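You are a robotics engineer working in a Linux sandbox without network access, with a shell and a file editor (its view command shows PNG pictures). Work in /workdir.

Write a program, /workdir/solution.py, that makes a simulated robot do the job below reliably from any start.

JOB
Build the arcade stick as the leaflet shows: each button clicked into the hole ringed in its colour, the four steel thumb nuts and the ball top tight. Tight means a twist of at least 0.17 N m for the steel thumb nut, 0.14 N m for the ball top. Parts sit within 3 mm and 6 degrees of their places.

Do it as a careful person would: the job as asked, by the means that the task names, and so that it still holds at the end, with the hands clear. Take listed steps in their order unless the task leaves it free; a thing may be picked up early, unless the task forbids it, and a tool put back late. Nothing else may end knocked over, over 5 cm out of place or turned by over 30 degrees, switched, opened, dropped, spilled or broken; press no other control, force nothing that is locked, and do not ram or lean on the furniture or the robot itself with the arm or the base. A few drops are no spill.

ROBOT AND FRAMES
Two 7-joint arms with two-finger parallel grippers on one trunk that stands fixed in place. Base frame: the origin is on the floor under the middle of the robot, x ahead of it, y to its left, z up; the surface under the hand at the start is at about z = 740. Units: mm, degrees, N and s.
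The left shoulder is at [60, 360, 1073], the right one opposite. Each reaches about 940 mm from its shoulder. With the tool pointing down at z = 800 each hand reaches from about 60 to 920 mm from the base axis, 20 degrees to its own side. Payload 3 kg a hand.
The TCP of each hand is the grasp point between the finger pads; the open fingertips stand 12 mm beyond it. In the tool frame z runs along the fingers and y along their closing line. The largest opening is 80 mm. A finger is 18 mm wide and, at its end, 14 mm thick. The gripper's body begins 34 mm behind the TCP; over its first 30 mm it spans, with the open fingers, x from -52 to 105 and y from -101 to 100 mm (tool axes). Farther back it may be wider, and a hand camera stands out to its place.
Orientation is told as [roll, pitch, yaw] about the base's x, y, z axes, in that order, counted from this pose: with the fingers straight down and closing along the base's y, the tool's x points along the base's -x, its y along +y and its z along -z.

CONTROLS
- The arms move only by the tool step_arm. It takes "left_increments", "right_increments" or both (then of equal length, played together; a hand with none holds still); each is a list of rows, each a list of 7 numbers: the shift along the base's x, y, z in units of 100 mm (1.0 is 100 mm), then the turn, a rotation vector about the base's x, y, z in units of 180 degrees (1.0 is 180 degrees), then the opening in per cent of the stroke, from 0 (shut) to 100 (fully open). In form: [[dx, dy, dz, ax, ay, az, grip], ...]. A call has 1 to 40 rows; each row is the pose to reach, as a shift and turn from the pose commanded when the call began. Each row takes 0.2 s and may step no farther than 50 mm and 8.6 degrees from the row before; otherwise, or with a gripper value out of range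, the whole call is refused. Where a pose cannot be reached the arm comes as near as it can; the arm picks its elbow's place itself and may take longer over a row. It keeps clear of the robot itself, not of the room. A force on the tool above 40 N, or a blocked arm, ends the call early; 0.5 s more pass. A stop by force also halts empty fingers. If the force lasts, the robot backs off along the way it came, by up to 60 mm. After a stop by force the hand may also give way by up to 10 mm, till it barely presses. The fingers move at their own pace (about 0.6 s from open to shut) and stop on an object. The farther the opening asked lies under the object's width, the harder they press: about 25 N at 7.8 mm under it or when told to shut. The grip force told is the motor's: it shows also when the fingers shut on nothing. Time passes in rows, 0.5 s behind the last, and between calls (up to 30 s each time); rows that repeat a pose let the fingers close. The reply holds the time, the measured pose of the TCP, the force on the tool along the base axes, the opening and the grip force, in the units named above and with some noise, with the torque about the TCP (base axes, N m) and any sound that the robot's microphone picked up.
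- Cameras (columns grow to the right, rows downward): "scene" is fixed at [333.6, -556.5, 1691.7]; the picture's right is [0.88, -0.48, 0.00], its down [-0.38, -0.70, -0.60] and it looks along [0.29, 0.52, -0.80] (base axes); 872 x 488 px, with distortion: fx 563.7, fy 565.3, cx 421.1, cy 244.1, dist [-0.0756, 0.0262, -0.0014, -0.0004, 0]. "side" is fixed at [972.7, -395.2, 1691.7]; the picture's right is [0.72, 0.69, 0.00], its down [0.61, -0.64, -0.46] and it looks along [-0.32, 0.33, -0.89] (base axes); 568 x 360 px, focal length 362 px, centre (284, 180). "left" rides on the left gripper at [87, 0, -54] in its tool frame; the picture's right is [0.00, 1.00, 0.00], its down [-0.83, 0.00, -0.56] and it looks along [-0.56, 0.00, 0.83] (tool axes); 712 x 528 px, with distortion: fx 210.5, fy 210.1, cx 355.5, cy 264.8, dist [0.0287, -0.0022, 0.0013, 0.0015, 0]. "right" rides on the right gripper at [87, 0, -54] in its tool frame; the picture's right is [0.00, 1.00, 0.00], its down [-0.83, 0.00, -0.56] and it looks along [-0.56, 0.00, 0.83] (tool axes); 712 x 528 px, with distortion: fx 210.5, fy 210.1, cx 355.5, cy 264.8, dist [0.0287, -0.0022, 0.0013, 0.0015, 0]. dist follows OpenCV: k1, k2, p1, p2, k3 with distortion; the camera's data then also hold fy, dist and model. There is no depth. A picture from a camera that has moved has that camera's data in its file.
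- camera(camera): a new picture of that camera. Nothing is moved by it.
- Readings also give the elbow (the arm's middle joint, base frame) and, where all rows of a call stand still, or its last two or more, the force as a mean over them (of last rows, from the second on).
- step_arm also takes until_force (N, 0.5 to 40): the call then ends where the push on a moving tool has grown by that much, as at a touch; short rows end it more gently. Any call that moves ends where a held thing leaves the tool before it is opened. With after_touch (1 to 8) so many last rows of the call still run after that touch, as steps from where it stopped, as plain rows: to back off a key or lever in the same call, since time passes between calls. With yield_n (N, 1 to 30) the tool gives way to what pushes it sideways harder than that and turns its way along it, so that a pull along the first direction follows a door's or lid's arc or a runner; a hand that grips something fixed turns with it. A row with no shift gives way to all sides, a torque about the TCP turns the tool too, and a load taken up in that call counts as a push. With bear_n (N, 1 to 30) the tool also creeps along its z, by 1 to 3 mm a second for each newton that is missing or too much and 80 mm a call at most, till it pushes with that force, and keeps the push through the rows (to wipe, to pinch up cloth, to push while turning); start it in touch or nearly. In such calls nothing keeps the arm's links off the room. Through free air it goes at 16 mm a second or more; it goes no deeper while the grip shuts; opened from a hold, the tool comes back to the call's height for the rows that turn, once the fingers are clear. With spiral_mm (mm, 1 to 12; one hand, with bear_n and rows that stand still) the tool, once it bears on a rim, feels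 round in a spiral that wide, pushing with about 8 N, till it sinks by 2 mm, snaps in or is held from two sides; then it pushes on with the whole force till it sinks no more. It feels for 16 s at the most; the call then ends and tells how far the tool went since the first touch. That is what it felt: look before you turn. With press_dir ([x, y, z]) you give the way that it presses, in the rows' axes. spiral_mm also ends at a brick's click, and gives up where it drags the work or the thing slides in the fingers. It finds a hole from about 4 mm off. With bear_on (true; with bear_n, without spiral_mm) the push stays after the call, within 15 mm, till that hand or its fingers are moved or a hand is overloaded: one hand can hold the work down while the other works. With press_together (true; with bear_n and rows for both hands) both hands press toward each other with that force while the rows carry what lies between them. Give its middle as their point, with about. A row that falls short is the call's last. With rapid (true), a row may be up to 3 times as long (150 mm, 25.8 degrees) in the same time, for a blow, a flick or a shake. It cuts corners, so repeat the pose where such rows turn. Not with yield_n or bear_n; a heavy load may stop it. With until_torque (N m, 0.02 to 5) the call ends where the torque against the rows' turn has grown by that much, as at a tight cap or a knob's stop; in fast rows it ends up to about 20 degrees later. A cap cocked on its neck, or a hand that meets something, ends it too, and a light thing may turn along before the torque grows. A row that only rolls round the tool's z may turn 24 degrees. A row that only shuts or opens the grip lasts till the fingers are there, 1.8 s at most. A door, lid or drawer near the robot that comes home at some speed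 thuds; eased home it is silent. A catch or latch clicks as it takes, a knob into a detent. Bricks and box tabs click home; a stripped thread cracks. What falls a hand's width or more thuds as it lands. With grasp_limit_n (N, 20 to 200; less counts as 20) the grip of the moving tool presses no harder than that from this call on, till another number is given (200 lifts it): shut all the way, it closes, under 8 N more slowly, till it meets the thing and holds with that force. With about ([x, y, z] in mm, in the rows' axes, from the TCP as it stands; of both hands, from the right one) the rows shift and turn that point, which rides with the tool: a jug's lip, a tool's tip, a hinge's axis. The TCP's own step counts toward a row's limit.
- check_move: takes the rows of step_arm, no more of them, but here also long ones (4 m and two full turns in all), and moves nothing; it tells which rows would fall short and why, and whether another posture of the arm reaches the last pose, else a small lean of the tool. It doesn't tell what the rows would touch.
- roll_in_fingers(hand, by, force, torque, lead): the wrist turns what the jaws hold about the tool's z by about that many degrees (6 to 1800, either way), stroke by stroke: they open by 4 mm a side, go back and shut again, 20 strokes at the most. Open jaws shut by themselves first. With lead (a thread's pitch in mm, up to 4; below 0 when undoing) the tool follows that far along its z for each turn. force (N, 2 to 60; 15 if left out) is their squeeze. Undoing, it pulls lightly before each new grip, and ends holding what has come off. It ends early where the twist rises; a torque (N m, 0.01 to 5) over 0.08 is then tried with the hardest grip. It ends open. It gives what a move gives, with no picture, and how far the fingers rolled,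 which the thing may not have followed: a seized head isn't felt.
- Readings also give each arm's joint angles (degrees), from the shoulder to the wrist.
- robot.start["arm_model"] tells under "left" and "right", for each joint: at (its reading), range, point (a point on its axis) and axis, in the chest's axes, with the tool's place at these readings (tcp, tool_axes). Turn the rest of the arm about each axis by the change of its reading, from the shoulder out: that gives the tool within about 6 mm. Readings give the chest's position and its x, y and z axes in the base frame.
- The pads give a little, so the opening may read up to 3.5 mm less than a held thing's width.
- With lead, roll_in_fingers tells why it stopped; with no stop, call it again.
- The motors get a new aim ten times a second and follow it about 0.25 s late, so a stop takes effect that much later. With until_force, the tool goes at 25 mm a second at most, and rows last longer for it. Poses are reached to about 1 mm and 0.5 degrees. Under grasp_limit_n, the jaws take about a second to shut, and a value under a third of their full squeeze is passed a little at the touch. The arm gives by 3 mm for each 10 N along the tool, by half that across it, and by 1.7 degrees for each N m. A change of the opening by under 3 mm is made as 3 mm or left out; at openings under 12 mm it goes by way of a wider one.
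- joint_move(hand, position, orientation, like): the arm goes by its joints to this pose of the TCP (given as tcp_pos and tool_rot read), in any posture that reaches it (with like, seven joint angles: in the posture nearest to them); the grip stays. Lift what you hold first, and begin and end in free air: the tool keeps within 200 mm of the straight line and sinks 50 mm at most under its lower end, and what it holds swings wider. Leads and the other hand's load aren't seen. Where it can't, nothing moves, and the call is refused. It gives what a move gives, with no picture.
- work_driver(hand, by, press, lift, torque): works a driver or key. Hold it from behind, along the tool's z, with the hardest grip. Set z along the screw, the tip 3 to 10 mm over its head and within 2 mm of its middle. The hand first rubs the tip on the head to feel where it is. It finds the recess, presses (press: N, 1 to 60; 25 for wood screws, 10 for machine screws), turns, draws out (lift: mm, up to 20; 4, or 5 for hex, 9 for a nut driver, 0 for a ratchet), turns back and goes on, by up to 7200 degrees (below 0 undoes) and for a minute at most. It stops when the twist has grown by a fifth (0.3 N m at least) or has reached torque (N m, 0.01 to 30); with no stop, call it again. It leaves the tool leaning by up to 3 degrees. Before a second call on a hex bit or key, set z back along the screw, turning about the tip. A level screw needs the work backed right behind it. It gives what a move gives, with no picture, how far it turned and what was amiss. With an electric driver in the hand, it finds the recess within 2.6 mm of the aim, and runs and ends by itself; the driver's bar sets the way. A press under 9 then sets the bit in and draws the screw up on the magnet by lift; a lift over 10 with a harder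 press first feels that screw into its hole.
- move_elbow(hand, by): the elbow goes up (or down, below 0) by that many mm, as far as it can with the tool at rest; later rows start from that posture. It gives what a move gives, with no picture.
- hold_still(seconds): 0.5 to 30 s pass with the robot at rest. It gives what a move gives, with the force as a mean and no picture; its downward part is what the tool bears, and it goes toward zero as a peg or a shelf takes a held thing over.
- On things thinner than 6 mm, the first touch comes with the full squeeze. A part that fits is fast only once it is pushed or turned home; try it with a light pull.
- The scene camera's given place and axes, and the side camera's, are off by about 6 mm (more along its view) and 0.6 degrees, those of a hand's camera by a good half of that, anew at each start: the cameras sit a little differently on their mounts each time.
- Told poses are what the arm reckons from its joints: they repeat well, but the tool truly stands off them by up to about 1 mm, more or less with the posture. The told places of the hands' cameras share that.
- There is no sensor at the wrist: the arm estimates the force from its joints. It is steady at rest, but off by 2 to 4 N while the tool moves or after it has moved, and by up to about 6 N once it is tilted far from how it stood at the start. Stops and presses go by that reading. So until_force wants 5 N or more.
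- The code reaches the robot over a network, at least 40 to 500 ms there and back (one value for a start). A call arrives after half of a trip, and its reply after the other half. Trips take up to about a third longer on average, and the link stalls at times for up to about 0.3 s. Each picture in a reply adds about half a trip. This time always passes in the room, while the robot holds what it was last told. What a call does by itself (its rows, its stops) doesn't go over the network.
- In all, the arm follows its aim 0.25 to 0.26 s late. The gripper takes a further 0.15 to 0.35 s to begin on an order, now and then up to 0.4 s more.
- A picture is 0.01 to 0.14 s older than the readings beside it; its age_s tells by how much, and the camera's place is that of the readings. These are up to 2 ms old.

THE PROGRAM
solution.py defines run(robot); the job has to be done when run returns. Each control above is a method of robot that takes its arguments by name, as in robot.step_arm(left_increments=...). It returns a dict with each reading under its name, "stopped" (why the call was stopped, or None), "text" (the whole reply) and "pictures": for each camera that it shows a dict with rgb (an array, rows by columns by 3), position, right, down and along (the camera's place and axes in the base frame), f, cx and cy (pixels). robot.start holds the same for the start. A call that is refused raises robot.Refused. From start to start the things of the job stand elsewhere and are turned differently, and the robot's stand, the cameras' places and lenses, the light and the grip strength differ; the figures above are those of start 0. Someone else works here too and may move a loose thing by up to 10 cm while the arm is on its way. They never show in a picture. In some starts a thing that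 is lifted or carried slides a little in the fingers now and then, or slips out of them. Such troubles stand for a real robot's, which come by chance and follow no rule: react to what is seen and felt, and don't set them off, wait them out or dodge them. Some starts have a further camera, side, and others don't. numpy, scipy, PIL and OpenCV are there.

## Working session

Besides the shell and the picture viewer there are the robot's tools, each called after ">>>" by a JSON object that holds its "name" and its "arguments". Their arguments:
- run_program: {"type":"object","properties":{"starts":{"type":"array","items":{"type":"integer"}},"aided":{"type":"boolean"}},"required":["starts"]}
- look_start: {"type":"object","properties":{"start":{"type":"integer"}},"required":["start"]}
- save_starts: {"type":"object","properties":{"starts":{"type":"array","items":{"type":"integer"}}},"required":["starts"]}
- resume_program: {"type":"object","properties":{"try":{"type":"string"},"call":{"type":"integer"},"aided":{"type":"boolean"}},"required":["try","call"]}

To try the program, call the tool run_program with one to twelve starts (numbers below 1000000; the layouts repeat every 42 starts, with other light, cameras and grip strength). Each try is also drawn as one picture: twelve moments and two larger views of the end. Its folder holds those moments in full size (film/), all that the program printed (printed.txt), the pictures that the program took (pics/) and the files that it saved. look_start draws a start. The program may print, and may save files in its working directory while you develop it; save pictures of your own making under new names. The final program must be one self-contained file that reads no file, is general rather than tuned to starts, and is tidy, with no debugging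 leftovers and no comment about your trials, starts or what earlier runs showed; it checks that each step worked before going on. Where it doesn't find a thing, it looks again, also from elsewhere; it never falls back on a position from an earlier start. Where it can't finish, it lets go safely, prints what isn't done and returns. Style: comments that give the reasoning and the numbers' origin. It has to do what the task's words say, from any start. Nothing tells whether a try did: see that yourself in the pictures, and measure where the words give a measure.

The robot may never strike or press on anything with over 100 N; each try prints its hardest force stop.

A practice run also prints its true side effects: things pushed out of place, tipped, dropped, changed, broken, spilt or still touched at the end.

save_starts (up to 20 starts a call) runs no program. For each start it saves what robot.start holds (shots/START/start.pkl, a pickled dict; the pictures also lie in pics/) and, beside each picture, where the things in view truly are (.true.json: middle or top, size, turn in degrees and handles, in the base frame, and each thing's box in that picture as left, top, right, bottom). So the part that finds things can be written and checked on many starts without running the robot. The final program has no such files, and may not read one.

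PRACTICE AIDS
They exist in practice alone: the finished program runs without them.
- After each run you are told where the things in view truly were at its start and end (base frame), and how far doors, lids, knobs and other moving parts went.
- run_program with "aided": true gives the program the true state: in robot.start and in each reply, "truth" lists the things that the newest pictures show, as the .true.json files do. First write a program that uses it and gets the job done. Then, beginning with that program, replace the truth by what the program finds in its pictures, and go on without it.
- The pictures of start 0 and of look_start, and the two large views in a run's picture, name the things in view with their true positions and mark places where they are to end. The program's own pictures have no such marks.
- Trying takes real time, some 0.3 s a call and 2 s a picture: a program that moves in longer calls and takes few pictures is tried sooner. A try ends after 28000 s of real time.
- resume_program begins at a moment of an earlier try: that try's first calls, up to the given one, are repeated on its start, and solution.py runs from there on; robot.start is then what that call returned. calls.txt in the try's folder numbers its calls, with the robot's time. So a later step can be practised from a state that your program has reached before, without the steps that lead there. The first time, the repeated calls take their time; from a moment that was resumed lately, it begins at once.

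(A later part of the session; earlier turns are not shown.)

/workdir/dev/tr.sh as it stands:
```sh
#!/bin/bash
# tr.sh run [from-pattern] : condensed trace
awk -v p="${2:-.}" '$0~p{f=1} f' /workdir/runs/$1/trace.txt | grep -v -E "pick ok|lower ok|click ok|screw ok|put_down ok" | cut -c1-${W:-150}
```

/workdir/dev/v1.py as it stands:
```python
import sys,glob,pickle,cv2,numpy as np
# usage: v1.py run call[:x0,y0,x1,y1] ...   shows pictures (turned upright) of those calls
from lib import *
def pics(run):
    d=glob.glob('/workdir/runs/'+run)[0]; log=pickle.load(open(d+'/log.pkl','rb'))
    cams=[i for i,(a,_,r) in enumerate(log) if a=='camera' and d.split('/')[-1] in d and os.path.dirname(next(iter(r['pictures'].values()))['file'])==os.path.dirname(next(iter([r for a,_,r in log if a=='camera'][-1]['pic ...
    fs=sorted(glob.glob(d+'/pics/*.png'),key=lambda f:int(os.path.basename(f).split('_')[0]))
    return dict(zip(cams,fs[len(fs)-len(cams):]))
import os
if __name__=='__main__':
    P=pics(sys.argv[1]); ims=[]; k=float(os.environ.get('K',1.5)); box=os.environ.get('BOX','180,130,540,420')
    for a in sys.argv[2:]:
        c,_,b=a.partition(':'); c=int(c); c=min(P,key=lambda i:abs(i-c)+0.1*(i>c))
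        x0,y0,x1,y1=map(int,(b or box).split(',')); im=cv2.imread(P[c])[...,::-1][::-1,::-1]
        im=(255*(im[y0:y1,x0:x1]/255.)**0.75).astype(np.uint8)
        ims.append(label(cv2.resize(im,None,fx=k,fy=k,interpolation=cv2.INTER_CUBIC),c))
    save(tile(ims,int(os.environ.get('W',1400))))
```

```bash
cd /workdir/dev; cat src/a_geometry.py; cat src/c_vision.py
```

```text
"""Builds the arcade stick in the leaflet's order, with the two hand cameras as its eyes.

Every part is a small solid model that is fitted to the edges in the pictures. A grasp is
chosen by reach and by clearance from all known things; the held part and its place are then
measured in one picture, and the part is set in by touch. Units: mm, degrees, N, N m.
"""
import copy
import dataclasses
import functools
import itertools
import math

import cv2
import numpy as np
from scipy.ndimage import maximum_filter1d
from scipy.optimize import linear_sum_assignment
from scipy.spatial.transform import Rotation

TABLE_Z = 740.0
UP = np.array([0.0, 0.0, 1.0])


# ---------------------------------------------------------------- poses (4 x 4 matrices)

def shift(x, y, z):
    pose = np.eye(4)
    pose[:3, 3] = x, y, z
    return pose


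def turn(x, y, z):
    """The pose that turns by this rotation vector."""
    pose = np.eye(4)
    pose[:3, :3] = cv2.Rodrigues(np.radians([float(x), float(y), float(z)]))[0]
    return pose


def upright(x, y, z, yaw=0.0):
    return shift(x, y, z) @ turn(0, 0, yaw)


def inverse(pose):
    return np.linalg.inv(pose)


def carry(pose, points):
    return np.asarray(points, float) @ pose[:3, :3].T + pose[:3, 3]


def yaw_of(pose):
    return math.degrees(math.atan2(pose[1, 0] - pose[0, 1], pose[0, 0] + pose[1, 1]))


def tilt_of(pose):
    return math.degrees(math.acos(np.clip(pose[2, 2], -1, 1)))


def rotvec_of(pose):
    return Rotation.from_matrix(pose[:3, :3]).as_rotvec(degrees=True)


def wrap(angle, period=360.0):
    return (angle + period / 2) % period - period / 2


def gap(a, b):
    """The level distance between two poses."""
    return float(np.linalg.norm(a[:2, 3] - b[:2, 3]))


def unit(vectors):
    return vectors / np.maximum(np.linalg.norm(vectors, axis=-1, keepdims=True), 1e-9)


# ---------------------------------------------------------------- solid models
# A curve is a pair of arrays: points on it, and its directions there.

def circle(x, y, z, radius):
    angles = np.linspace(0, 2 * np.pi, int(np.clip(2.6 * radius, 12, 36)), endpoint=False)
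    cos, sin = np.cos(angles), np.sin(angles)
    return (np.stack([x + radius * cos, y + radius * sin, z + 0 * cos], 1),
            np.stack([-sin, cos, 0 * cos], 1))


def line(start, end):
    start, end = np.array(start, float), np.array(end, float)
    count = int(np.clip(1.2 * math.sqrt(np.linalg.norm(end - start)), 1, 20))
    share = np.linspace(0.05, 0.95, 2 * count + 1)[1::2, None]
    return start + share * (end - start), np.tile(unit(end - start), (count, 1))


def join(curves):
    return tuple(np.concatenate(arrays) for arrays in zip(*curves))


def rectangle(x0, x1, y0, y1, z):
    corners = [(x0, y0, z), (x1, y0, z), (x1, y1, z), (x0, y1, z)]
    return join(line(corners[k - 1], corners[k]) for k in range(4))


def span(low, high, step):
    return np.linspace(low, high, int(math.ceil((high - low) / step)) + 1)


def grid(*axes):
    return np.stack(np.meshgrid(*axes, indexing="ij"), -1).reshape(-1, len(axes))


def slab(start, way, low, high):
    """The stretch of the rays start + t * way that lies between low and high."""
    way = np.where(np.abs(way) < 1e-9, 1e-9, way)
    first, second = (low - start) / way, (high - start) / way
    return np.minimum(first, second), np.maximum(first, second)


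class Box:
    def __init__(self, x0, x1, y0, y1, z0, z1):
        self.low = np.array([min(x0, x1), min(y0, y1), min(z0, z1)], float)
        self.high = np.array([max(x0, x1), max(y0, y1), max(z0, z1)], float)
        self.corners = grid(*zip(self.low, self.high))

    def edges(self, eye):
        """Its silhouette: the edges at which a face toward the eye meets one that is turned away."""
        facing = np.where(self.corners == self.low, eye < self.low, eye > self.high)
        return join(line(a, b) for (a, faces), (b, _) in itertools.combinations(zip(self.corners, facing), 2)
                    if np.count_nonzero(a != b) == 1 and np.count_nonzero(faces[a == b]) == 1)

    def hides(self, points, eye, grow):
        enter, leave = slab(points, eye - points, self.low - grow, self.high + grow)
        return np.maximum(enter.max(1), 0) < np.minimum(leave.min(1), 1)

    def filling(self, step):
        return grid(*(span(low, high, step) for low, high in zip(self.low, self.high)))

    def distance(self, points):
        beyond = np.maximum(self.low - points, points - self.high)
        return np.linalg.norm(np.maximum(beyond, 0), axis=1) + np.minimum(beyond.max(1), 0)


class Cylinder:
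    """An upright cylinder; its radius may be smaller by taper at the bottom."""

    def __init__(self, radius, z0, z1, x=0.0, y=0.0, taper=0.0):
        self.radius, self.foot, self.z0, self.z1 = radius, radius - taper, z0, z1
        self.axis = np.array([x, y], float)

    def edges(self, eye):
        curves = [circle(*self.axis, self.z0, self.foot), circle(*self.axis, self.z1, self.radius)]
        way = eye[:2] - self.axis
        if np.linalg.norm(way) > 1.2 * self.radius:
            aside = math.acos(self.radius / np.linalg.norm(way))
            for angle in math.atan2(way[1], way[0]) + np.array([-aside, aside]):
                out = np.array([math.cos(angle), math.sin(angle)])
                curves.append(line((*self.axis + self.foot * out, self.z0), (*self.axis + self.radius * out, self.z1)))
        return join(curves)

    def hides(self, points, eye, grow):
        way, off = eye - points, points[:, :2] - self.axis
        enter, leave = slab(points[:, 2], way[:, 2], self.z0 - grow, self.z1 + grow)
        enter, leave = np.maximum(enter, 0), np.minimum(leave, 1)
        nearest = -(off * way[:, :2]).sum(1) / np.maximum((way[:, :2] ** 2).sum(1), 1e-9)
        miss = np.linalg.norm(off + np.clip(nearest, enter, leave)[:, None] * way[:, :2], axis=1)
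        return (enter < leave) & (miss < self.foot + grow)

    def filling(self, step):
        rings = [circle(*self.axis, z, radius)[0] for z in span(self.z0, self.z1, step)
                 for radius in span(0, self.radius, step)[1:]]
        return np.concatenate(rings)


class Sphere:
    def __init__(self, radius, z):
        self.radius, self.middle = radius, np.array([0.0, 0.0, z])

    def edges(self, eye):
        way = eye - self.middle
        along, share = unit(way), self.radius / np.linalg.norm(way)
        across = unit(np.cross(along, [1.0, 0.0, 0.0] if abs(along[0]) < 0.7 else [0.0, 1.0, 0.0]))
        axes = np.array([across, np.cross(along, across), along])
        points, ways = circle(0, 0, self.radius * share, self.radius * math.sqrt(1 - share ** 2))
        return self.middle + points @ axes, ways @ axes

    def hides(self, points, eye, grow):
        way, off = eye - points, points - self.middle
        nearest = np.clip(-(off * way).sum(1) / (way ** 2).sum(1), 0, 1)
        return np.linalg.norm(off + nearest[:, None] * way, axis=1) < self.radius + grow

    def filling(self, step):
        heights = span(-self.radius, self.radius, step)
        return np.concatenate([circle(0, 0, self.middle[2] + z, math.sqrt(self.radius ** 2 - z ** 2))[0]
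                               for z in heights])


class Shape:
    """Solids, which hide things and are kept clear of, and the curves that pictures show of them:
    the marks, and the edges of those solids that are drawn (all, unless told otherwise)."""

    def __init__(self, solids, marks=(), drawn=None):
        self.solids, self.marks = list(solids), list(marks)
        self.drawn = self.solids if drawn is None else drawn

    def hides(self, points, eye, grow):
        hidden = np.zeros(len(points), bool)
        for solid in self.solids:
            hidden |= solid.hides(points, eye, grow)
        return hidden

    def outline(self, eye):
        """The curves that an eye at this point of the shape's own frame sees."""
        curves = self.marks + [solid.edges(eye) for solid in self.drawn]
        points, ways = join(curves)
        seen = ~self.hides(points, eye, -0.15)
        return points[seen], ways[seen]

    def cloud(self):
        """Points all through the solids, close enough that no finger fits between them."""
        return np.concatenate([solid.filling(4.0) for solid in self.solids])


# ---------------------------------------------------------------- pictures

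def camera_pose(picture):
    pose = shift(*picture["position"])
    pose[:3, :3] = Rotation.from_matrix(np.array([picture[k] for k in ("right", "down", "along")]).T).as_matrix()
    return pose


def tints(image):
    """Logarithms of red over green, of blue over green, and of green: shade changes only the last."""
    logs = np.log(image + 4)
    return logs[..., 0] - logs[..., 1], logs[..., 2] - logs[..., 1], logs[..., 1]


class View:
    """One picture of a hand's camera, with the tool's pose and opening at that moment."""

    def __init__(self, picture, tool, mount, opening, table_tint=None):
        self.rgb, self.tool, self.opening = np.ascontiguousarray(picture["rgb"]), tool, opening
        self.focus = np.array([picture["f"], picture.get("fy", picture["f"])], float)
        self.centre = np.array([picture["cx"], picture["cy"]]) - 0.5    # told from the pixel's corner
        self.lens = np.array(picture.get("dist", np.zeros(5)), float)
        self.image = cv2.GaussianBlur(self.rgb.astype(np.float32), (0, 0), 0.6)
        self.fingers = finger_shape(opening)
        self.mount_at(mount)
        self.table_tint = self.commonest_tint() if table_tint is None else table_tint

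    def mount_at(self, mount):
        self.camera = self.tool @ mount
        self.eye = self.camera[:3, 3]

    def from_tool(self):
        """The same picture with the tool's frame for a world, to fit what rides in the hand."""
        other = copy.copy(self)
        other.tool = np.eye(4)
        other.mount_at(inverse(self.tool) @ self.camera)
        return other

    def project(self, points):
        local = (points - self.eye) @ self.camera[:3, :3]
        depth = np.maximum(local[..., 2], 1e-3)
        x, y = local[..., 0] / depth, local[..., 1] / depth
        k1, k2, p1, p2 = self.lens[:4]
        square = np.minimum(x * x + y * y, 9)       # beyond the picture the lens's model folds back
        radial = 1 + k1 * square + k2 * square ** 2
        return self.centre + self.focus * np.stack([x * radial + 2 * p1 * x * y + p2 * (square + 2 * x * x),
                                                    y * radial + 2 * p2 * x * y + p1 * (square + 2 * y * y)], -1)

    def rays(self, pixels):
        matrix = np.array([[self.focus[0], 0, self.centre[0]], [0, self.focus[1], self.centre[1]], [0, 0, 1]])
        flat = cv2.undistortPoints(np.asarray(pixels, float).reshape(-1, 1, 2), matrix, self.lens)[:, 0]
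        return unit(np.hstack([flat, np.ones((len(flat), 1))])) @ self.camera[:3, :3].T

    def commonest_tint(self):
        """The tint that most of the table top straight under the camera has."""
        points = grid(np.arange(0, 200, 5.0), np.arange(-150, 150, 5.0), [TABLE_Z]) + [*self.eye[:2], 0]
        red, blue, _ = tints(self.sample(self.project(points[self.sees(points)])))
        samples = np.stack([red, blue], 1)
        alike = np.abs(samples[:, None] - samples).max(2) < 0.02
        return np.median(samples[alike[alike.sum(1).argmax()]], axis=0)

    def colours(self):
        """Each pixel's kind of colour, judged against the table, which cancels light and cast."""
        red, blue, green = tints(cv2.GaussianBlur(self.image, (0, 0), 0.6))
        red, blue = red - self.table_tint[0], blue - self.table_tint[1]
        height, width = red.shape
        pixels = grid(np.arange(1.5, height, 4), np.arange(1.5, width, 4))[:, ::-1]
        covered = ~self.sees(self.eye + 1000 * self.rays(pixels), grow=1.5)
        covered = cv2.resize(covered.reshape(len(np.arange(1.5, height, 4)), -1).astype(np.uint8), (width, height))
        plain = (np.abs(red) < 0.03) & (np.abs(blue) < 0.03) & (covered == 0)
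        light = green - np.percentile(green[plain] if plain.sum() > 2000 else green, 65)
        black = (light < -1.3) | ((light < -0.55) & (blue > 0.04))      # shadows keep the table's tint
        return np.select([covered > 0, red > 0.45, blue < -0.6, blue - red > 0.5, black,
                          blue > 0.04, (red > 0.08) & (blue < -0.1)],
                         [UNSEEN, RED, YELLOW, BLUE, DARK, PALE, WOOD], TABLE).astype(np.uint8)

    def colours_at(self, points):
        height, width = self.colours.shape
        pixels = np.clip(self.project(points) + 0.5, 0, [width - 1, height - 1]).astype(int)
        return self.colours[pixels[..., 1], pixels[..., 0]]         # the picture's border is UNSEEN

    def inside(self, pixels, border):
        height, width = self.rgb.shape[:2]
        return ((pixels[..., 0] > border) & (pixels[..., 0] < width - 1 - border)
                & (pixels[..., 1] > border) & (pixels[..., 1] < height - 1 - border))

    def sees(self, points, others=(), grow=1.0):
        """Which points lie in the picture, hidden neither by the gripper nor by the other parts."""
        seen = self.inside(self.project(points), 6)
        for shape, pose in [(self.fingers, self.tool)] + [(part.shape, part.pose) for part in others]:
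            back = inverse(pose)
            seen &= ~shape.hides(carry(back, points), carry(back, self.eye), grow if shape is self.fingers else -0.3)
        return seen

    def sample(self, pixels, image=None):
        image = self.image if image is None else image
        flat = pixels.reshape(len(pixels), -1, 2).astype(np.float32)
        values = cv2.remap(image, flat, None, cv2.INTER_LINEAR, borderMode=cv2.BORDER_REPLICATE)
        return values.reshape(pixels.shape[:-1] + image.shape[2:])

    def normals(self, points, ways):
        """The pixels of a curve, and the directions across it in the picture."""
        pixels = self.project(points)
        along = unit(self.project(points + 0.05 * ways) - pixels)
        return pixels, np.stack([along[:, 1], -along[:, 0]], 1)

    def edge_offsets(self, pixels, normals, reach):
        """How far across the curve the clearest edge lies (pixels), and its contrast."""
        steps = np.arange(-reach - 0.75, reach + 0.76, 0.25)
        across = pixels[:, None] + steps[None, :, None] * normals[:, None]
        along = 0.8 * np.stack([-normals[:, 1], normals[:, 0]], 1)[:, None]
        profile = (self.sample(across - along) + self.sample(across) + self.sample(across + along)) / 3
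        contrast, steps = np.linalg.norm(profile[:, 4:] - profile[:, :-4], axis=2), steps[2:-2]
        before, middle, after = contrast[:, :-2], contrast[:, 1:-1], contrast[:, 2:]
        # Of two edges the nearer one wins, unless the farther is much the clearer.
        merit = np.where((middle >= before) & (middle > after), middle, 0) / (1 + (steps[1:-1] / reach) ** 2)
        pick = np.arange(len(pixels)), merit.argmax(1)
        bend = np.minimum(before[pick] - 2 * middle[pick] + after[pick], -1e-6)
        offsets = steps[1:-1][pick[1]] + 0.125 * (before[pick] - after[pick]) / bend
        return offsets, np.where(merit[pick] > 0, middle[pick], 0)


def visible_outline(shape, pose, view, others=(), grow=1.0):
    points, ways = shape.outline(carry(inverse(pose), view.eye))
    points, ways = carry(pose, points), ways @ pose[:3, :3].T
    seen = view.sees(points, others, grow)
    return points[seen], ways[seen]


def slide(shape, pose, views, reach, others=()):
    """Tries level shifts of a model up to reach (mm) and takes the one with most edges under it."""
    shifts = grid(span(-reach, reach, 1.2), span(-reach, reach, 1.2), [0.0])
    merit = -1e-3 * np.linalg.norm(shifts, axis=1)
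    for view in views:
        points, ways = visible_outline(shape, pose, view, others)
        if len(points):
            normals, pixels = view.normals(points, ways)[1], view.project(points + shifts[:, None])
            contrast = np.linalg.norm(view.sample(pixels + 0.7 * normals) - view.sample(pixels - 0.7 * normals), axis=2)
            merit += (contrast / (contrast + 20)).sum(1)
    return shift(*shifts[merit.argmax()]) @ pose


EDGE_CONTRAST = 5.0     # grey levels a pixel; the grain stays under half of it
PER_DEGREE = np.array([1, 1, 1, *[math.pi / 180] * 3])


def edge_rows(shape, pose, view, reach, pivot, others=(), grow=1.0):
    """A row for each point of a model's outline: the pixels that it goes across itself for each mm
    of shift and each degree of turn about pivot, the pixels to the edge, and the edge's weight."""
    points, ways = visible_outline(shape, pose, view, others, grow)
    if len(points) == 0:
        return np.zeros((0, 8))
    pixels, normals = view.normals(points, ways)
    offset, contrast = view.edge_offsets(pixels, normals, reach)
    per_mm = np.stack([((view.project(points + 0.1 * axis) - pixels) * normals).sum(1) / 0.1 for axis in np.eye(3)], 1)
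    return np.column_stack([np.hstack([per_mm, np.cross(points - pivot, per_mm)]) * PER_DEGREE,
                            offset, np.where(contrast > EDGE_CONTRAST, contrast / (contrast + 15), 0)])


def solve(rows, spread, moved, reach):
    """Least squares, with Cauchy's weights against wrong edges, for unknowns that lie within about
    spread of where they began and have moved so far. Gives the next step and the share of edges found."""
    slopes, offsets, weights = rows[:, :-2], rows[:, -2], rows[:, -1]
    step, scale, firmness = 0 * moved, max(0.35, reach / 4), np.maximum(spread, 1e-4) ** -2
    for _ in range(8):
        trust = weights / (1 + ((offsets - slopes @ step) / scale) ** 2) / (2 * scale) ** 2
        step = np.linalg.solve(slopes.T @ (trust[:, None] * slopes) + np.diag(firmness),
                               slopes.T @ (trust * offsets) - moved * firmness)
    return step, np.sum((weights > 0) & (np.abs(offsets - slopes @ step) < 0.8)) / max(len(rows), 1)


def nudged(pose, step):
    return shift(*pose[:3, 3] + step[:3]) @ turn(*step[3:]) @ shift(*-pose[:3, 3]) @ pose


def fit(shape, pose, views, spread, reach=4.0, others=()):
    """Moves a model onto the edges in the views; gives its pose and the share of edges found.

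    spread: how far it may be off in x, y, z and about x, y, z (base axes). reach: in pixels.
    """
    moved = np.zeros(6)
    for width in np.geomspace(reach, 1.5, 6):
        rows = np.vstack([edge_rows(shape, pose, view, width, pose[:3, 3], others) for view in views])
        step, found = solve(rows, spread, moved, width)
        pose, moved = nudged(pose, step), moved + step
    return pose, found
```

```bash
cd /workdir/dev; cat src/d_find.py; cat build.py
```

```text
# ---------------------------------------------------------------- finding things

CELL = 2.0
MAP_X, MAP_Y = np.arange(200, 1080, CELL), np.arange(-660, 660, CELL)


class Plan:
    """What the views show of level slices over the table, cell by cell."""

    def __init__(self, views):
        self.views, self.slices = views, {}

    def slice(self, height):
        """The colour that each view sees at each cell; beyond 62 degrees from plumb it sees too poorly."""
        if height not in self.slices:
            layers = np.full((len(self.views), len(MAP_X), len(MAP_Y)), UNSEEN, np.uint8)
            cells = grid(MAP_X, MAP_Y, [TABLE_Z + height])
            for layer, view in zip(layers, self.views):
                near = np.linalg.norm(cells[:, :2] - view.eye[:2], axis=1) < 1.9 * (view.eye[2] - TABLE_Z - height)
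                layer.ravel()[near] = view.colours_at(cells[near])
            self.slices[height] = layers
        return self.slices[height]

    def share(self, colours, heights):
        """Per cell, the share of sightings with one of these colours; a body fills all its heights."""
        shares = []
        for height in heights:
            layers = self.slice(height)
            shares.append(np.isin(layers, colours).sum(0) / np.maximum((layers != UNSEEN).sum(0), 1))
        return np.min(shares, axis=0).astype(np.float32)


def spots(share, ground, length, width, count, last_y):
    """The places and yaws at which a rectangle (with no width: a disc) is filled in the map
    share, and has the map ground around it."""
    rim = float(np.clip(0.25 * length, 6, 14))
    half = int((math.hypot(length, width or 0) / 2 + 1.5 * rim) / CELL)
    x, y = np.meshgrid(*[np.arange(-half, half + 1) * CELL] * 2, indexing="ij")
    best, best_yaw = np.full(share.shape, -1, np.float32), np.zeros(share.shape, np.float32)
    for yaw in np.arange(0, 180, min(15.0, 900 / length)) if width else [0.0]:
        cos, sin = math.cos(math.radians(yaw)), math.sin(math.radians(yaw))
        beyond = (np.maximum(np.abs(x * cos + y * sin) - length / 2, np.abs(y * cos - x * sin) - width / 2)
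                  if width else np.hypot(x, y) - length / 2)
        inner, outer = beyond < 0, (beyond > CELL) & (beyond < rim)
        match = cv2.filter2D(share, -1, inner / inner.sum()) * (0.1 + cv2.filter2D(ground, -1, outer / outer.sum()))
        best_yaw[match > best] = yaw
        best = np.maximum(best, match)
    found, best[:, MAP_Y > last_y] = [], -1
    while len(found) < count and best.max() > 0.15:
        i, j = np.unravel_index(best.argmax(), best.shape)
        found.append((MAP_X[i], MAP_Y[j], float(best_yaw[i, j])))
        cv2.circle(best, (int(j), int(i)), int(0.6 * max(width or length, 22) / CELL), -1.0, -1)
    return found


def body_points(part):
    """Points whose hull is the part's coloured body."""
    length, width = part.kind.size
    if width:
        return carry(part.pose, grid([-length / 2, 0, length / 2], [-width / 2, 0, width / 2], part.kind.levels))
    return carry(part.pose, part.shape.cloud)


def best_views(views, part, others=()):
    """Up to three views that see the most of a part from nearest by."""
    points = body_points(part)
    points, ranked = points[::1 + len(points) // 40], []
    for view in views:
        seen = view.sees(points, others).mean()
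        if seen > 0.4:
            ranked.append(((np.linalg.norm(view.eye - part.pose[:3, 3]) + gap(view.camera, part.pose)) / seen, view))
    ranked.sort(key=lambda pair: pair[0])
    return [view for cost, view in ranked[:3] if cost < 2 * ranked[0][0]]


def colour_match(part, view, others):
    """How well the part's colour fills its outline in a view and ends there, from 0 to 1."""
    pixels = np.clip(view.project(body_points(part)), -2000, 2000)
    outside = np.ones(view.colours.shape, np.uint8)
    cv2.fillConvexPoly(outside, cv2.convexHull(np.round(16 * pixels).astype(np.int32)), 0, shift=4)
    away, depth = cv2.distanceTransform(outside, cv2.DIST_L2, 3), np.linalg.norm(part.pose[:3, 3] - view.eye)

    def colours_in(mask):
        rows, columns = (indices[::1 + mask.sum() // 1000] for indices in np.nonzero(mask))
        if others and len(rows):
            seen = view.sees(view.eye + depth * view.rays(np.stack([columns, rows], 1)), others)
            rows, columns = rows[seen], columns[seen]
        return view.colours[rows, columns]

    body = colours_in((cv2.dilate(outside, np.ones((3, 3))) == 0) & (view.colours != UNSEEN))
    around = colours_in((away > 2) & (away < 5) & (view.colours != UNSEEN))
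    if len(body) < 12 or len(around) < 12:
        return 0.0
    main = part.kind.colours[0]
    filled = min(np.isin(body, part.kind.colours).mean(), 2.5 * np.mean(body == main))
    return float(filled * (1 - 0.6 * np.mean(around == main)))


def board_merit(views):
    """A function that rates poses of the board by the blue on its face, beside it and on its two sockets."""
    face = grid(span(-37, 37, 7), span(-15, 15, 7), [1.7])
    face = face[np.min([solid.distance(face) for solid in BOARD.shape.solids[1:]], axis=0) > 2]
    sockets = np.concatenate([grid(span(-18, 18, 6), [-12.5], [10.7]), grid([13, 19], [5, 13], [11.7])])
    groups = face, rectangle(-42, 42, -20, 20, 1.7)[0], sockets
    points = np.concatenate(groups)
    weights = np.concatenate([np.full(len(group), weight / len(group)) for group, weight in zip(groups, (1, -1, -0.4))])
    maps = [cv2.GaussianBlur((view.colours == BLUE).astype(np.float32), (0, 0), 1.0) for view in views]

    def merit(turns, places):
        moved = points @ turns.transpose(0, 2, 1) + places[:, None]
        return sum(view.sample(view.project(moved), blue) @ weights for view, blue in zip(views, maps))
    return merit


def board_pose(place, views):
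    """The board may lie any way round, and askew on the tray's rails by up to about 30 degrees.
    From each of eight yaws, a cloud of random poses is drawn in on its best, round by round."""
    merit, chance, found = board_merit(views), np.random.default_rng(0), []
    for yaw in range(0, 360, 45):
        middle, spread = np.array([*place, yaw, 0, 0]), np.diag([12.0, 12, 5, 15, 13, 13]) ** 2
        for _ in range(12):
            tries = chance.multivariate_normal(middle, spread, 400)
            tries[:, 4:] = np.clip(tries[:, 4:], -35, 35)
            merits = merit(Rotation.from_euler("ZYX", tries[:, 3:], degrees=True).as_matrix(), tries[:, :3])
            best = tries[np.argsort(-merits)[:50]]
            middle, spread = best.mean(0), 1.3 * np.cov(best.T)
        found.append((merits.max(), *middle))
    _, x, y, z, yaw, pitch, roll = max(found)
    return upright(x, y, z, yaw) @ turn(0, pitch, 0) @ turn(roll, 0, 0)


def examine(kind, pose, views, reach=6.0, others=()):
    """Fits a kind of part near a pose, and scores how much it looks like one."""
    views = best_views(views, Part(kind, pose), others)
    if not views:
        return Part(kind, pose, 0.0)
    tilts = kind in (BOARD, WASHER) and len(views) > 1      # these two may lie askew on the tray
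    spread = (reach, reach, 8, 15, 15) if tilts else (reach, reach, 0.5, 0.1, 0.1)
    spread += (8 if kind.size[1] else 0,)
    pose = slide(kind.shape, pose, views, reach, others)
    if kind.size[1] or tilts:
        pose, _ = fit(kind.shape, pose, views, spread, 8, others)
    if kind is BOARD:       # its outline is the same after a half turn, its sockets are not
        both = np.array([pose, pose @ turn(0, 0, 180)])
        pose = both[board_merit(views)(both[:, :3, :3], both[:, :3, 3]).argmax()]
    part = Part(kind, fit(kind.shape, pose, views, spread, 3, others)[0])
    # The arm's own errors keep the views from agreeing to a pixel, so each is scored with some slack.
    edges = [fit(kind.shape, part.pose, [view], (0.7, 0.7, 0.7, 0.3, 0.3, 0.3), 2, others)[1] for view in views]
    colours = [colour_match(part, view, others) for view in views]
    part.score = float(np.median(edges) * np.median(colours))
    return part


def guesses(kind, plan, known):
    """Poses at which the plan has the colours and size of this kind of part."""
    # Beyond the panel's place, to the case's left, stands other people's work with boards of its own.
    last_y = next((part.pose[1, 3] + 430 for part in known if part.kind is CASE), math.inf)
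    if kind is BOARD:
        blue = np.max([plan.share((BLUE,), [foot]) for foot in kind.feet], axis=0)
        for x, y, _ in spots(blue, np.ones_like(blue), 70, 0, 3, last_y):      # two may be the blue buttons
            views = best_views(plan.views, Part(kind, upright(x, y, TABLE_Z + 12)), known)
            if views:
                yield board_pose((x, y, TABLE_Z + 12), views)
        return
    if kind is WASHER:      # on its peg it may hang at a slant, and half under the board
        for tray, yaw in itertools.product([part for part in known if part.kind is TRAY], range(0, 360, 90)):
            yield tray.pose @ upright(*WASHER_PEG, yaw) @ shift(0, 0, -4) @ turn(15, 0, 0)
    for foot in kind.feet:
        levels = [foot + level for level in kind.levels]
        nearby = cv2.blur(plan.share(kind.colours[:1], levels[-1:]), (int(kind.size[0] / 8),) * 2)
        share = np.minimum(plan.share(kind.colours, levels), 3 * nearby)
        ground = np.max([plan.share((TABLE, WOOD)[:1 if kind is TRAY else 2], [level]) for level in levels], axis=0)
        for x, y, yaw in spots(share, ground, *kind.size, kind.count + (2 if kind.size[1] else 4), last_y):
            pose = upright(x, y, TABLE_Z + foot, yaw)
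            yield pose
            if kind in (CASE, PANEL, TRAY):
                yield pose @ turn(0, 0, 180)


def overlaps(part, other):
    """Whether two findings claim the same place. Only the tray carries things; the board may cover the washer."""
    if TRAY in (part.kind, other.kind) or {part.kind, other.kind} == {BOARD, WASHER}:
        return False
    for inner, outer in ((part, other), (other, part)):
        x, y, _ = np.abs(carry(inverse(outer.pose), inner.pose[:3, 3]))
        length, width = outer.kind.size
        if (x < length / 2 and y < width / 2) if width else math.hypot(x, y) < length / 2 + 3:
            return True
    return False


GOOD_SCORE = 0.4


def find_parts(views, kinds, known=()):
    """The best findings of these kinds, no more than the kit has, clear of the known parts."""
    plan, parts = Plan(views), list(known)
    for group in ([CASE], [PANEL], [TRAY, BOARD], KINDS[4:]):       # first those that hide others
        screens = [part for part in parts if part.kind in (CASE, PANEL, BOARD)]
        findings = [examine(kind, pose, views, 4 + kind.size[0] / 25, screens)
                    for kind in group if kind in kinds for pose in guesses(kind, plan, parts)
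                    if not any(overlaps(Part(kind, pose), other) for other in parts)]
        for part in sorted(findings, key=lambda part: -part.score):
            room = sum(other.kind is part.kind for other in parts) < part.kind.count
            if room and part.score > GOOD_SCORE and not any(overlaps(part, other) for other in parts):
                parts.append(part)
    return parts[len(known):]


def find_leaflet(plan, case):
    """The leaflet faces the robot behind the case and leans back by 25 degrees. Its foot is the
    line with table before it and paper behind it."""
    foot = np.roll(plan.share((TABLE,), [0]), 2, axis=0) * np.roll(plan.share((PALE,), [0]), -2, axis=0)
    foot = cv2.blur(foot, (int(LEAFLET.size[1] / CELL), 3))
    foot[:, np.abs(MAP_Y - case.pose[1, 3]) > 150] = foot[MAP_X < case.pose[0, 3] + 100] = 0
    i, j = np.unravel_index(foot.argmax(), foot.shape)
    if foot[i, j] < 0.25:
        return None
    pose = shift(MAP_X[i], MAP_Y[j], TABLE_Z) @ turn(0, -65, 0) @ shift(150, 0, 0)
    views = [view for view in plan.views if view.eye[0] > MAP_X[i] - 350]
    return Part(LEAFLET, fit(LEAFLET.shape, slide(LEAFLET.shape, pose, views, 15), views, (3, 3, 0, 0, 0, 0.1))[0])


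def calibrate(views, case):
    """The true place of a hand's camera in the tool's frame; its told place is several mm off.

    It is fitted to the finger pads and to the case, which lies level and at one spot in all the
    views. The unknowns: the scene's shift and turn in the tool's frame, the case's shift and
    yaw, and for each view the arm's own error.
    """
    mount, near = inverse(views[0].tool) @ views[0].camera, [view for view in views if gap(view.camera, case) < 260]
    spread = np.array([5, 5, 5, 0.4, 0.4, 0.4, 8, 8, 1, 2] + [0.3, 0.3, 0.3, 0.1, 0.1, 0.1] * len(near))
    moved = 0 * spread
    for count, reach in enumerate((10, 7, 4, 6, 5, 4, 3, 2, 2, 1.5, 1.5)):
        blocks = [np.insert(edge_rows(pad_shape(view.opening), np.eye(4), view.from_tool(), reach, 0, grow=-9),
                            [6] * (len(spread) - 6), 0, axis=1) for view in views]
        if count == 3:      # the pads alone have brought the camera near enough to look for the case
            case = slide(CASE.shape, case, near, 10)
        for k, view in enumerate(near if count >= 3 else []):
            rows = edge_rows(CASE.shape, inverse(view.tool) @ case, view.from_tool(), reach, 0)
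            shifts, turns = rows[:, :3] @ view.tool[:3, :3].T, rows[:, 3:6] @ view.tool[:3, :3].T
            yaws = turns[:, 2] + shifts @ np.cross(UP, (view.tool - case)[:3, 3]) * math.pi / 180
            blocks.append(np.column_stack([rows[:, :6], shifts, yaws, np.kron(np.eye(len(near))[k], rows[:, :6]), rows[:, 6:]]))
        moved[10:] = 0
        step, _ = solve(np.vstack(blocks), spread, moved, reach)
        mount, moved = inverse(nudged(np.eye(4), step[:6])) @ mount, moved + step
        case = nudged(case, np.insert(step[6:10], 3, [0, 0]))
        for view in views:
            view.mount_at(mount)
    return mount
import glob,sys
s=''.join(open(f).read() for f in sorted(glob.glob('/workdir/dev/src/*.py')))
a=sys.argv[1:]
if a[:1]!=['final']:
    src=(glob.glob(f'/workdir/runs/{a[0]}')[0],int(a[1])) if len(a)>1 and a[0]!='-' else (None,0)
    s+=open('/workdir/dev/debug.py').read().replace("exec(open('/workdir/dev/traces.py').read())",open('/workdir/dev/traces.py').read())+f'\nRESUME={src!r}\n'
    if len(a)>2: s+=open(a[2]).read()
compile(s,'solution.py','exec'); open('/workdir/solution.py','w').write(s); print(len(s.split('\n')),'lines')
```

```bash
cd /workdir/dev; K=2 BOX=230,130,480,400 W=1500 python3 v1.py 043_start8 1067 1070 1072; grep -n -E "sleeve|washer" /workdir/runs/043_start8/trace.txt | head; ./tr.sh 043_start8 "sleeve mounting" | head -40; cat debug.py
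```

```text
1:44 66s take_stock panel 706,284 0.84; board 733,18 0.85; ball t 575,-303 0.98; red bu 663,-377 0.84; yellow 539,-393 0.81; thumb  635,-250 0.78; sleeve 764,83 0.77; blue b 784,-369 0.76; lever 758,140 0.76; thumb  580,-166 0.74; washer 737,-93 0.73; thumb  376,-361 0.71; white  485,-329 0.70; red bu 619,-438 0.69; yellow 702,-179 0.69; thumb  464,-247 0.66; blue b 466,-194 0.61; black  793,-285 0.60; black  394,-49 0.54; white  568,-227 0.46 MISSING []
422:990 1616s best_grasp sleeve mounting=True left cost 2.3 w12.8 at (764.2,83.3,772.4) y15.0 t0.0 to (593.5,67.7,815.0) y-75.0 t0.0
438:1017 1664s best_grasp washer mounting=True right cost 2.1 w36.4 at (736.9,-92.8,767.4) y151.8 t0.4 to (593.6,67.7,805.5) y90.1 t0.0
990 1616s best_grasp sleeve mounting=True left cost 2.3 w12.8 at (764.2,83.3,772.4) y15.0 t0.0 to (593.5,67.7,815.0) y-75.0 t0.0
991 1618s lift_elbow [ 122.   41. -161.  153.   14.   68.  -49.]
993 1624s follow (764.8,83.1,740.5) y-0.0 t0.0 0.88 True
995 1626s follow (764.9,83.1,740.3) y0.0 t0.0 0.86 True
998 1632s touch left -0.1 (765.0,82.7,772.2) y15.2 t0.5 F[-1.2  0.5 -0.3]  
1000 1633s fit_held [-0.06 -0.14 31.8 ] [-0.47 -0.31 15.16] 0.70 w12.2 f41.8
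1003 1638s check_held [-0.08 -0.11 31.97] [-0.47 -0.31 15.16] 0.70 w12.2
1003 1638s locate (598.2,-8.2,740.1) y-89.9 t0.0
1003 1638s locate_shaft trace error AttributeError("'Job' object has no attribute 'built_part'")
1005 1641s check_held [-0.09 -0.11 31.94] [-0.47 -0.31 15.16] 0.65 w12.2
1005 1641s locate_shaft trace error AttributeError("'Job' object has no attribute 'built_part'")
1010 1651s touch left 4.8 (594.3,68.3,816.4) y-74.6 t1.0 F[-0.8  0.3  1. ] stop 
1014 1656s locate (598.0,-8.7,739.5) y-89.9 t0.0
1014 1656s mount ok
1017 1664s best_grasp washer mounting=True right cost 2.1 w36.4 at (736.9,-92.8,767.4) y151.8 t0.4 to (593.6,67.7,805.5) y90.1 t0.0
1018 1665s lift_elbow [-163.   56.  135.  151.  -36.   78.   -4.]
1020 1670s follow (736.8,-92.8,755.5) y91.8 t0.4 0.76 True
1022 1674s follow (736.7,-92.6,756.3) y91.8 t2.6 0.61 True
1025 1678s touch left -0.7 (736.0,-92.0,767.5) y151.5 t2.7 F[-2.   1.3 -0.3]  
1027 1680s fit_held [-0.75  0.17 11.23] [-0.25  0.18 59.76] 0.56 w36.6 f42.2
1029 1683s lift_elbow [  18.   52.    4.   83.   -7.   44. -126.]
1031 1688s check_held [-0.79  0.1  11.86] [-1.78 -1.21 59.75] 0.67 w36.6
1031 1688s locate (597.4,-8.3,739.4) y-90.0 t0.0
1031 1688s locate_shaft trace error AttributeError("'Job' object has no attribute 'built_part'")
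1033 1690s check_held [-0.9   0.07 11.95] [-1.91 -1.35 59.75] 0.69 w36.6
1033 1690s locate_shaft trace error AttributeError("'Job' object has no attribute 'built_part'")
1038 1698s touch left 25.2 (593.3,67.9,830.6) y89.7 t2.2 F[-2.4 -0.1 -0.5] stop 
1042 1702s touch left 25.1 (593.5,66.9,830.5) y89.7 t2.2 F[-2.1  1.9  0.5] stop 
1047 1707s touch left 25.2 (592.8,67.1,830.6) y89.7 t2.2 F[-2.6  1.5  1. ] stop 
1052 1715s touch left 0.6 (592.2,67.7,805.9) y89.7 t2.2 F[-0.9  1.6  0.5]  
1056 1720s locate (597.3,-8.0,739.4) y-90.0 t0.0
1056 1720s mount ok
1057 1720s best_grasp ball top mounting=True right cost 0.9 w31.9 at (574.9,-302.5,759.1) y45.0 t0.0 to (593.3,68.3,838.1) y75.0 t0.0
1060 1725s follow (574.5,-303.1,739.3) y0.0 t0.0 0.92 True
1062 1728s follow (574.5,-303.2,739.1) y0.0 t0.0 0.97 True
1065 1734s touch left 0.8 (574.8,-302.9,759.6) y45.1 t0.2 F[-2.2  0.7  0.7]  
1067 1736s fit_held [ 0.38 -0.   19.65] [ 0.14 -0.17 45.14] 0.96 w32.3 f42.0
1070 1743s check_held [ 0.39 -0.01 19.66] [ 0.14 -0.17 45.14] 0.69 w32.3
1070 1743s locate (597.6,-8.2,739.5) y-90.0 t0.0
1070 1743s locate_shaft trace error AttributeError("'Job' object has no attribute 'built_part'")


# ================= DEBUG (dev only)
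import pickle, sys, time, traceback, os
np.set_printoptions(precision=2,suppress=True,linewidth=220)
def pp(T): return f'({T[0,3]:.1f},{T[1,3]:.1f},{T[2,3]:.1f}) y{yaw_of(T if T[2,2]>0 else T@DOWN):.1f} t{tilt_of(T if T[2,2]>0 else T@DOWN):.1f}'
class Done(Exception): pass
class Tape:
    """logs the calls; the first ones may be answered from an earlier run's log"""
    def __init__(s,robot,src=None,upto=0):
        s.r=robot; s.src=src; s.upto=upto; s.Refused=robot.Refused if robot else RuntimeError
        s.old=pickle.load(open(src+'/log.pkl','rb')) if src else None
        s.start=s.fill(0) if src else robot.start
        s.log=[('start',{},s.old[0][2] if src else s.strip(s.start,0))]
    def strip(s,r,n):
        r=dict(r); r['pictures']={k:{**{a:b for a,b in p.items() if a!='rgb'},'file':f'{os.getcwd()}/pics/{n:03d}_{k}.png'} for k,p in r.get('pictures',{}).items()}; return r
    def fill(s,n):
        r=dict(s.old[n][2]); r['pictures']={k:{**p,'rgb':s.load(n,p) if n else None} for k,p in r['pictures'].items()}; return r
    def load(s,n,p):
        import glob
        d=os.path.dirname(p['file']); mine=[i for i,(a,_,r) in enumerate(s.old) if a=='camera' and os.path.dirname(next(iter(r['pictures'].values()))['file'])==d]
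        fs=sorted(glob.glob(d+'/*.png'),key=lambda f:int(os.path.basename(f).split('_')[0]))
        return cv2.imread(fs[len(fs)-len(mine)+mine.index(n)])[...,::-1]
    def __getattr__(s,name):
        def g(**k):
            n=len(s.log)
            if s.src and n<=s.upto:
                if n>=len(s.old): raise Done('end of tape')
                if s.old[n][0]!=name: raise Done(f'tape differs at {n}: {s.old[n][0]} vs {name}')
                s.log.append(s.old[n]); return s.fill(n)
            if s.r is None: raise Done('end')
            r=getattr(s.r,name)(**k); s.log.append((name,k,s.strip(r,n)))
            if r.get('stopped') and 'until_force' not in k and 'until_torque' not in k: say('STOP',name,r['stopped'])
            return r
        return g
TAPE=None; TRACE=[]
def say(*a):
    t=next(r['time_s'] for _,_,r in TAPE.log[::-1] if 'time_s' in r)
    TRACE.append(f'{len(TAPE.log)-1} {t:.0f}s '+' '.join(str(x) for x in a))
    if ECHO: print(TRACE[-1])
ECHO=False
def trace(owner,name,show):
    if not hasattr(owner,name): return
    f=getattr(owner,name)
    def g(*a,**k):
        try: r=f(*a,**k)
        except Trouble as e: say(name,'TROUBLE',e); raise
        try:
            t=show(r,*a,**k)
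            if t: say(name,t)
        except Exception as e: say(name,'trace error',repr(e))
        return r
    setattr(owner,name,g)
exec(open('/workdir/dev/traces.py').read())
_run=run
def run(robot,src=None,upto=0):
    global TAPE
    TAPE=Tape(robot,src or RESUME[0],upto or RESUME[1]); t0=time.time()
    try: _run(TAPE)
    except Done as e: say('DONE',e)
    except Exception: print(traceback.format_exc()[-200:]); say(traceback.format_exc())
    finally:
        if robot:
            pickle.dump(TAPE.log,open('log.pkl','wb')); open('trace.txt','w').write('\n'.join(TRACE)+'\n')
            print('calls',len(TAPE.log),'real',round(time.time()-t0),'cpu',round(time.process_time()))
```

View /workdir/pics/m.png

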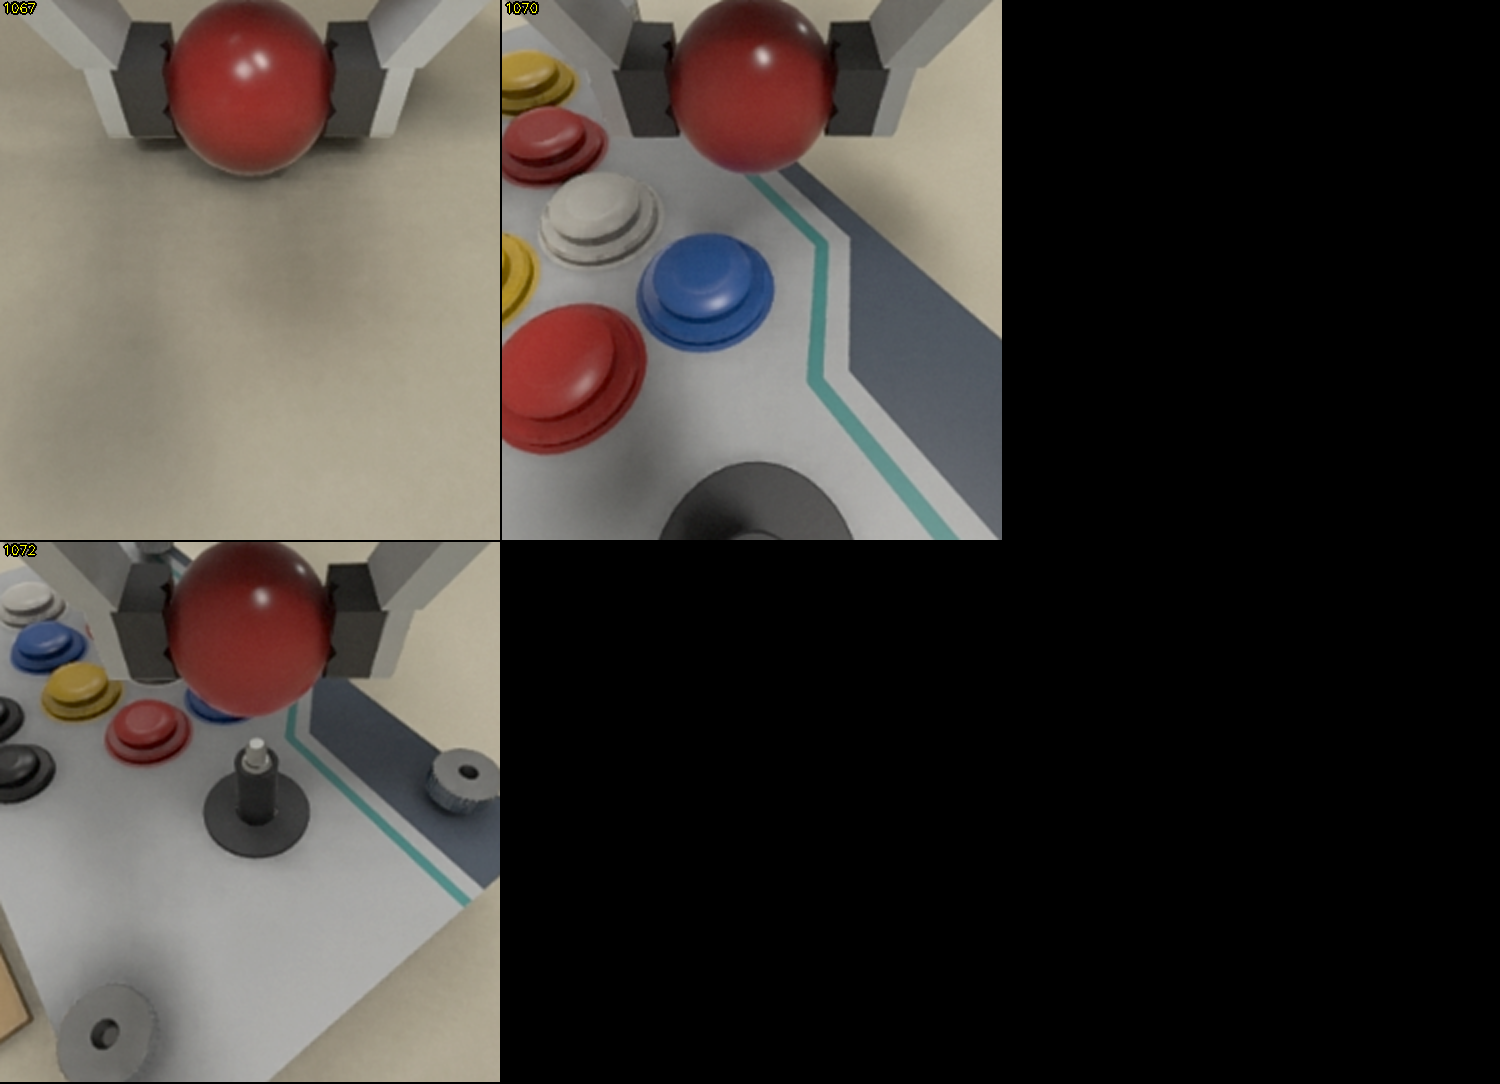

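```bash
cd /workdir/runs; for d in 0*; do if grep -q -i -E "ball" $d/printed.txt 2>/dev/null; then echo "== $d $(grep -c -i ball $d/printed.txt)"; fi; done | tail -20; ls /workdir/dev/*.py /workdir/*.py; ls /workdir
```

```text
== 043_start8 4
/workdir/dev/base0.py
/workdir/dev/base1.py
/workdir/dev/build.py
/workdir/dev/debug.py
/workdir/dev/e1.py
/workdir/dev/ed.py
/workdir/dev/hdr.py
/workdir/dev/lg.py
/workdir/dev/lib.py
/workdir/dev/m1.py
/workdir/dev/m2.py
/workdir/dev/m3.py
/workdir/dev/m4.py
/workdir/dev/m5.py
/workdir/dev/m6.py
/workdir/dev/mkj.py
/workdir/dev/replay.py
/workdir/dev/t.py
/workdir/dev/t10.py
/workdir/dev/t11.py
/workdir/dev/t12.py
/workdir/dev/t13.py
/workdir/dev/t14.py
/workdir/dev/t15.py
/workdir/dev/t16.py
/workdir/dev/t17.py
/workdir/dev/t18.py
/workdir/dev/t2.py
/workdir/dev/t3.py
/workdir/dev/t4.py
/workdir/dev/t5.py
/workdir/dev/t6.py
/workdir/dev/t7.py
/workdir/dev/t8.py
/workdir/dev/t9.py
/workdir/dev/t_feas.py
/workdir/dev/t_find.py
/workdir/dev/t_layout.py
/workdir/dev/t_leaf.py
/workdir/dev/t_plan.py
/workdir/dev/traces.py
/workdir/dev/v1.py
/workdir/dev/view.py
/workdir/dev/vis0.py
/workdir/dev/x1.py
/workdir/dev/x2.py
/workdir/dev/x3.py
/workdir/dev/x4.py
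/workdir/dev/x5.py
/workdir/dev/x6.py
/workdir/solution.py
/workdir/tl.py
dev
pics
runs
shots
solution.py
start0
tl.py
```

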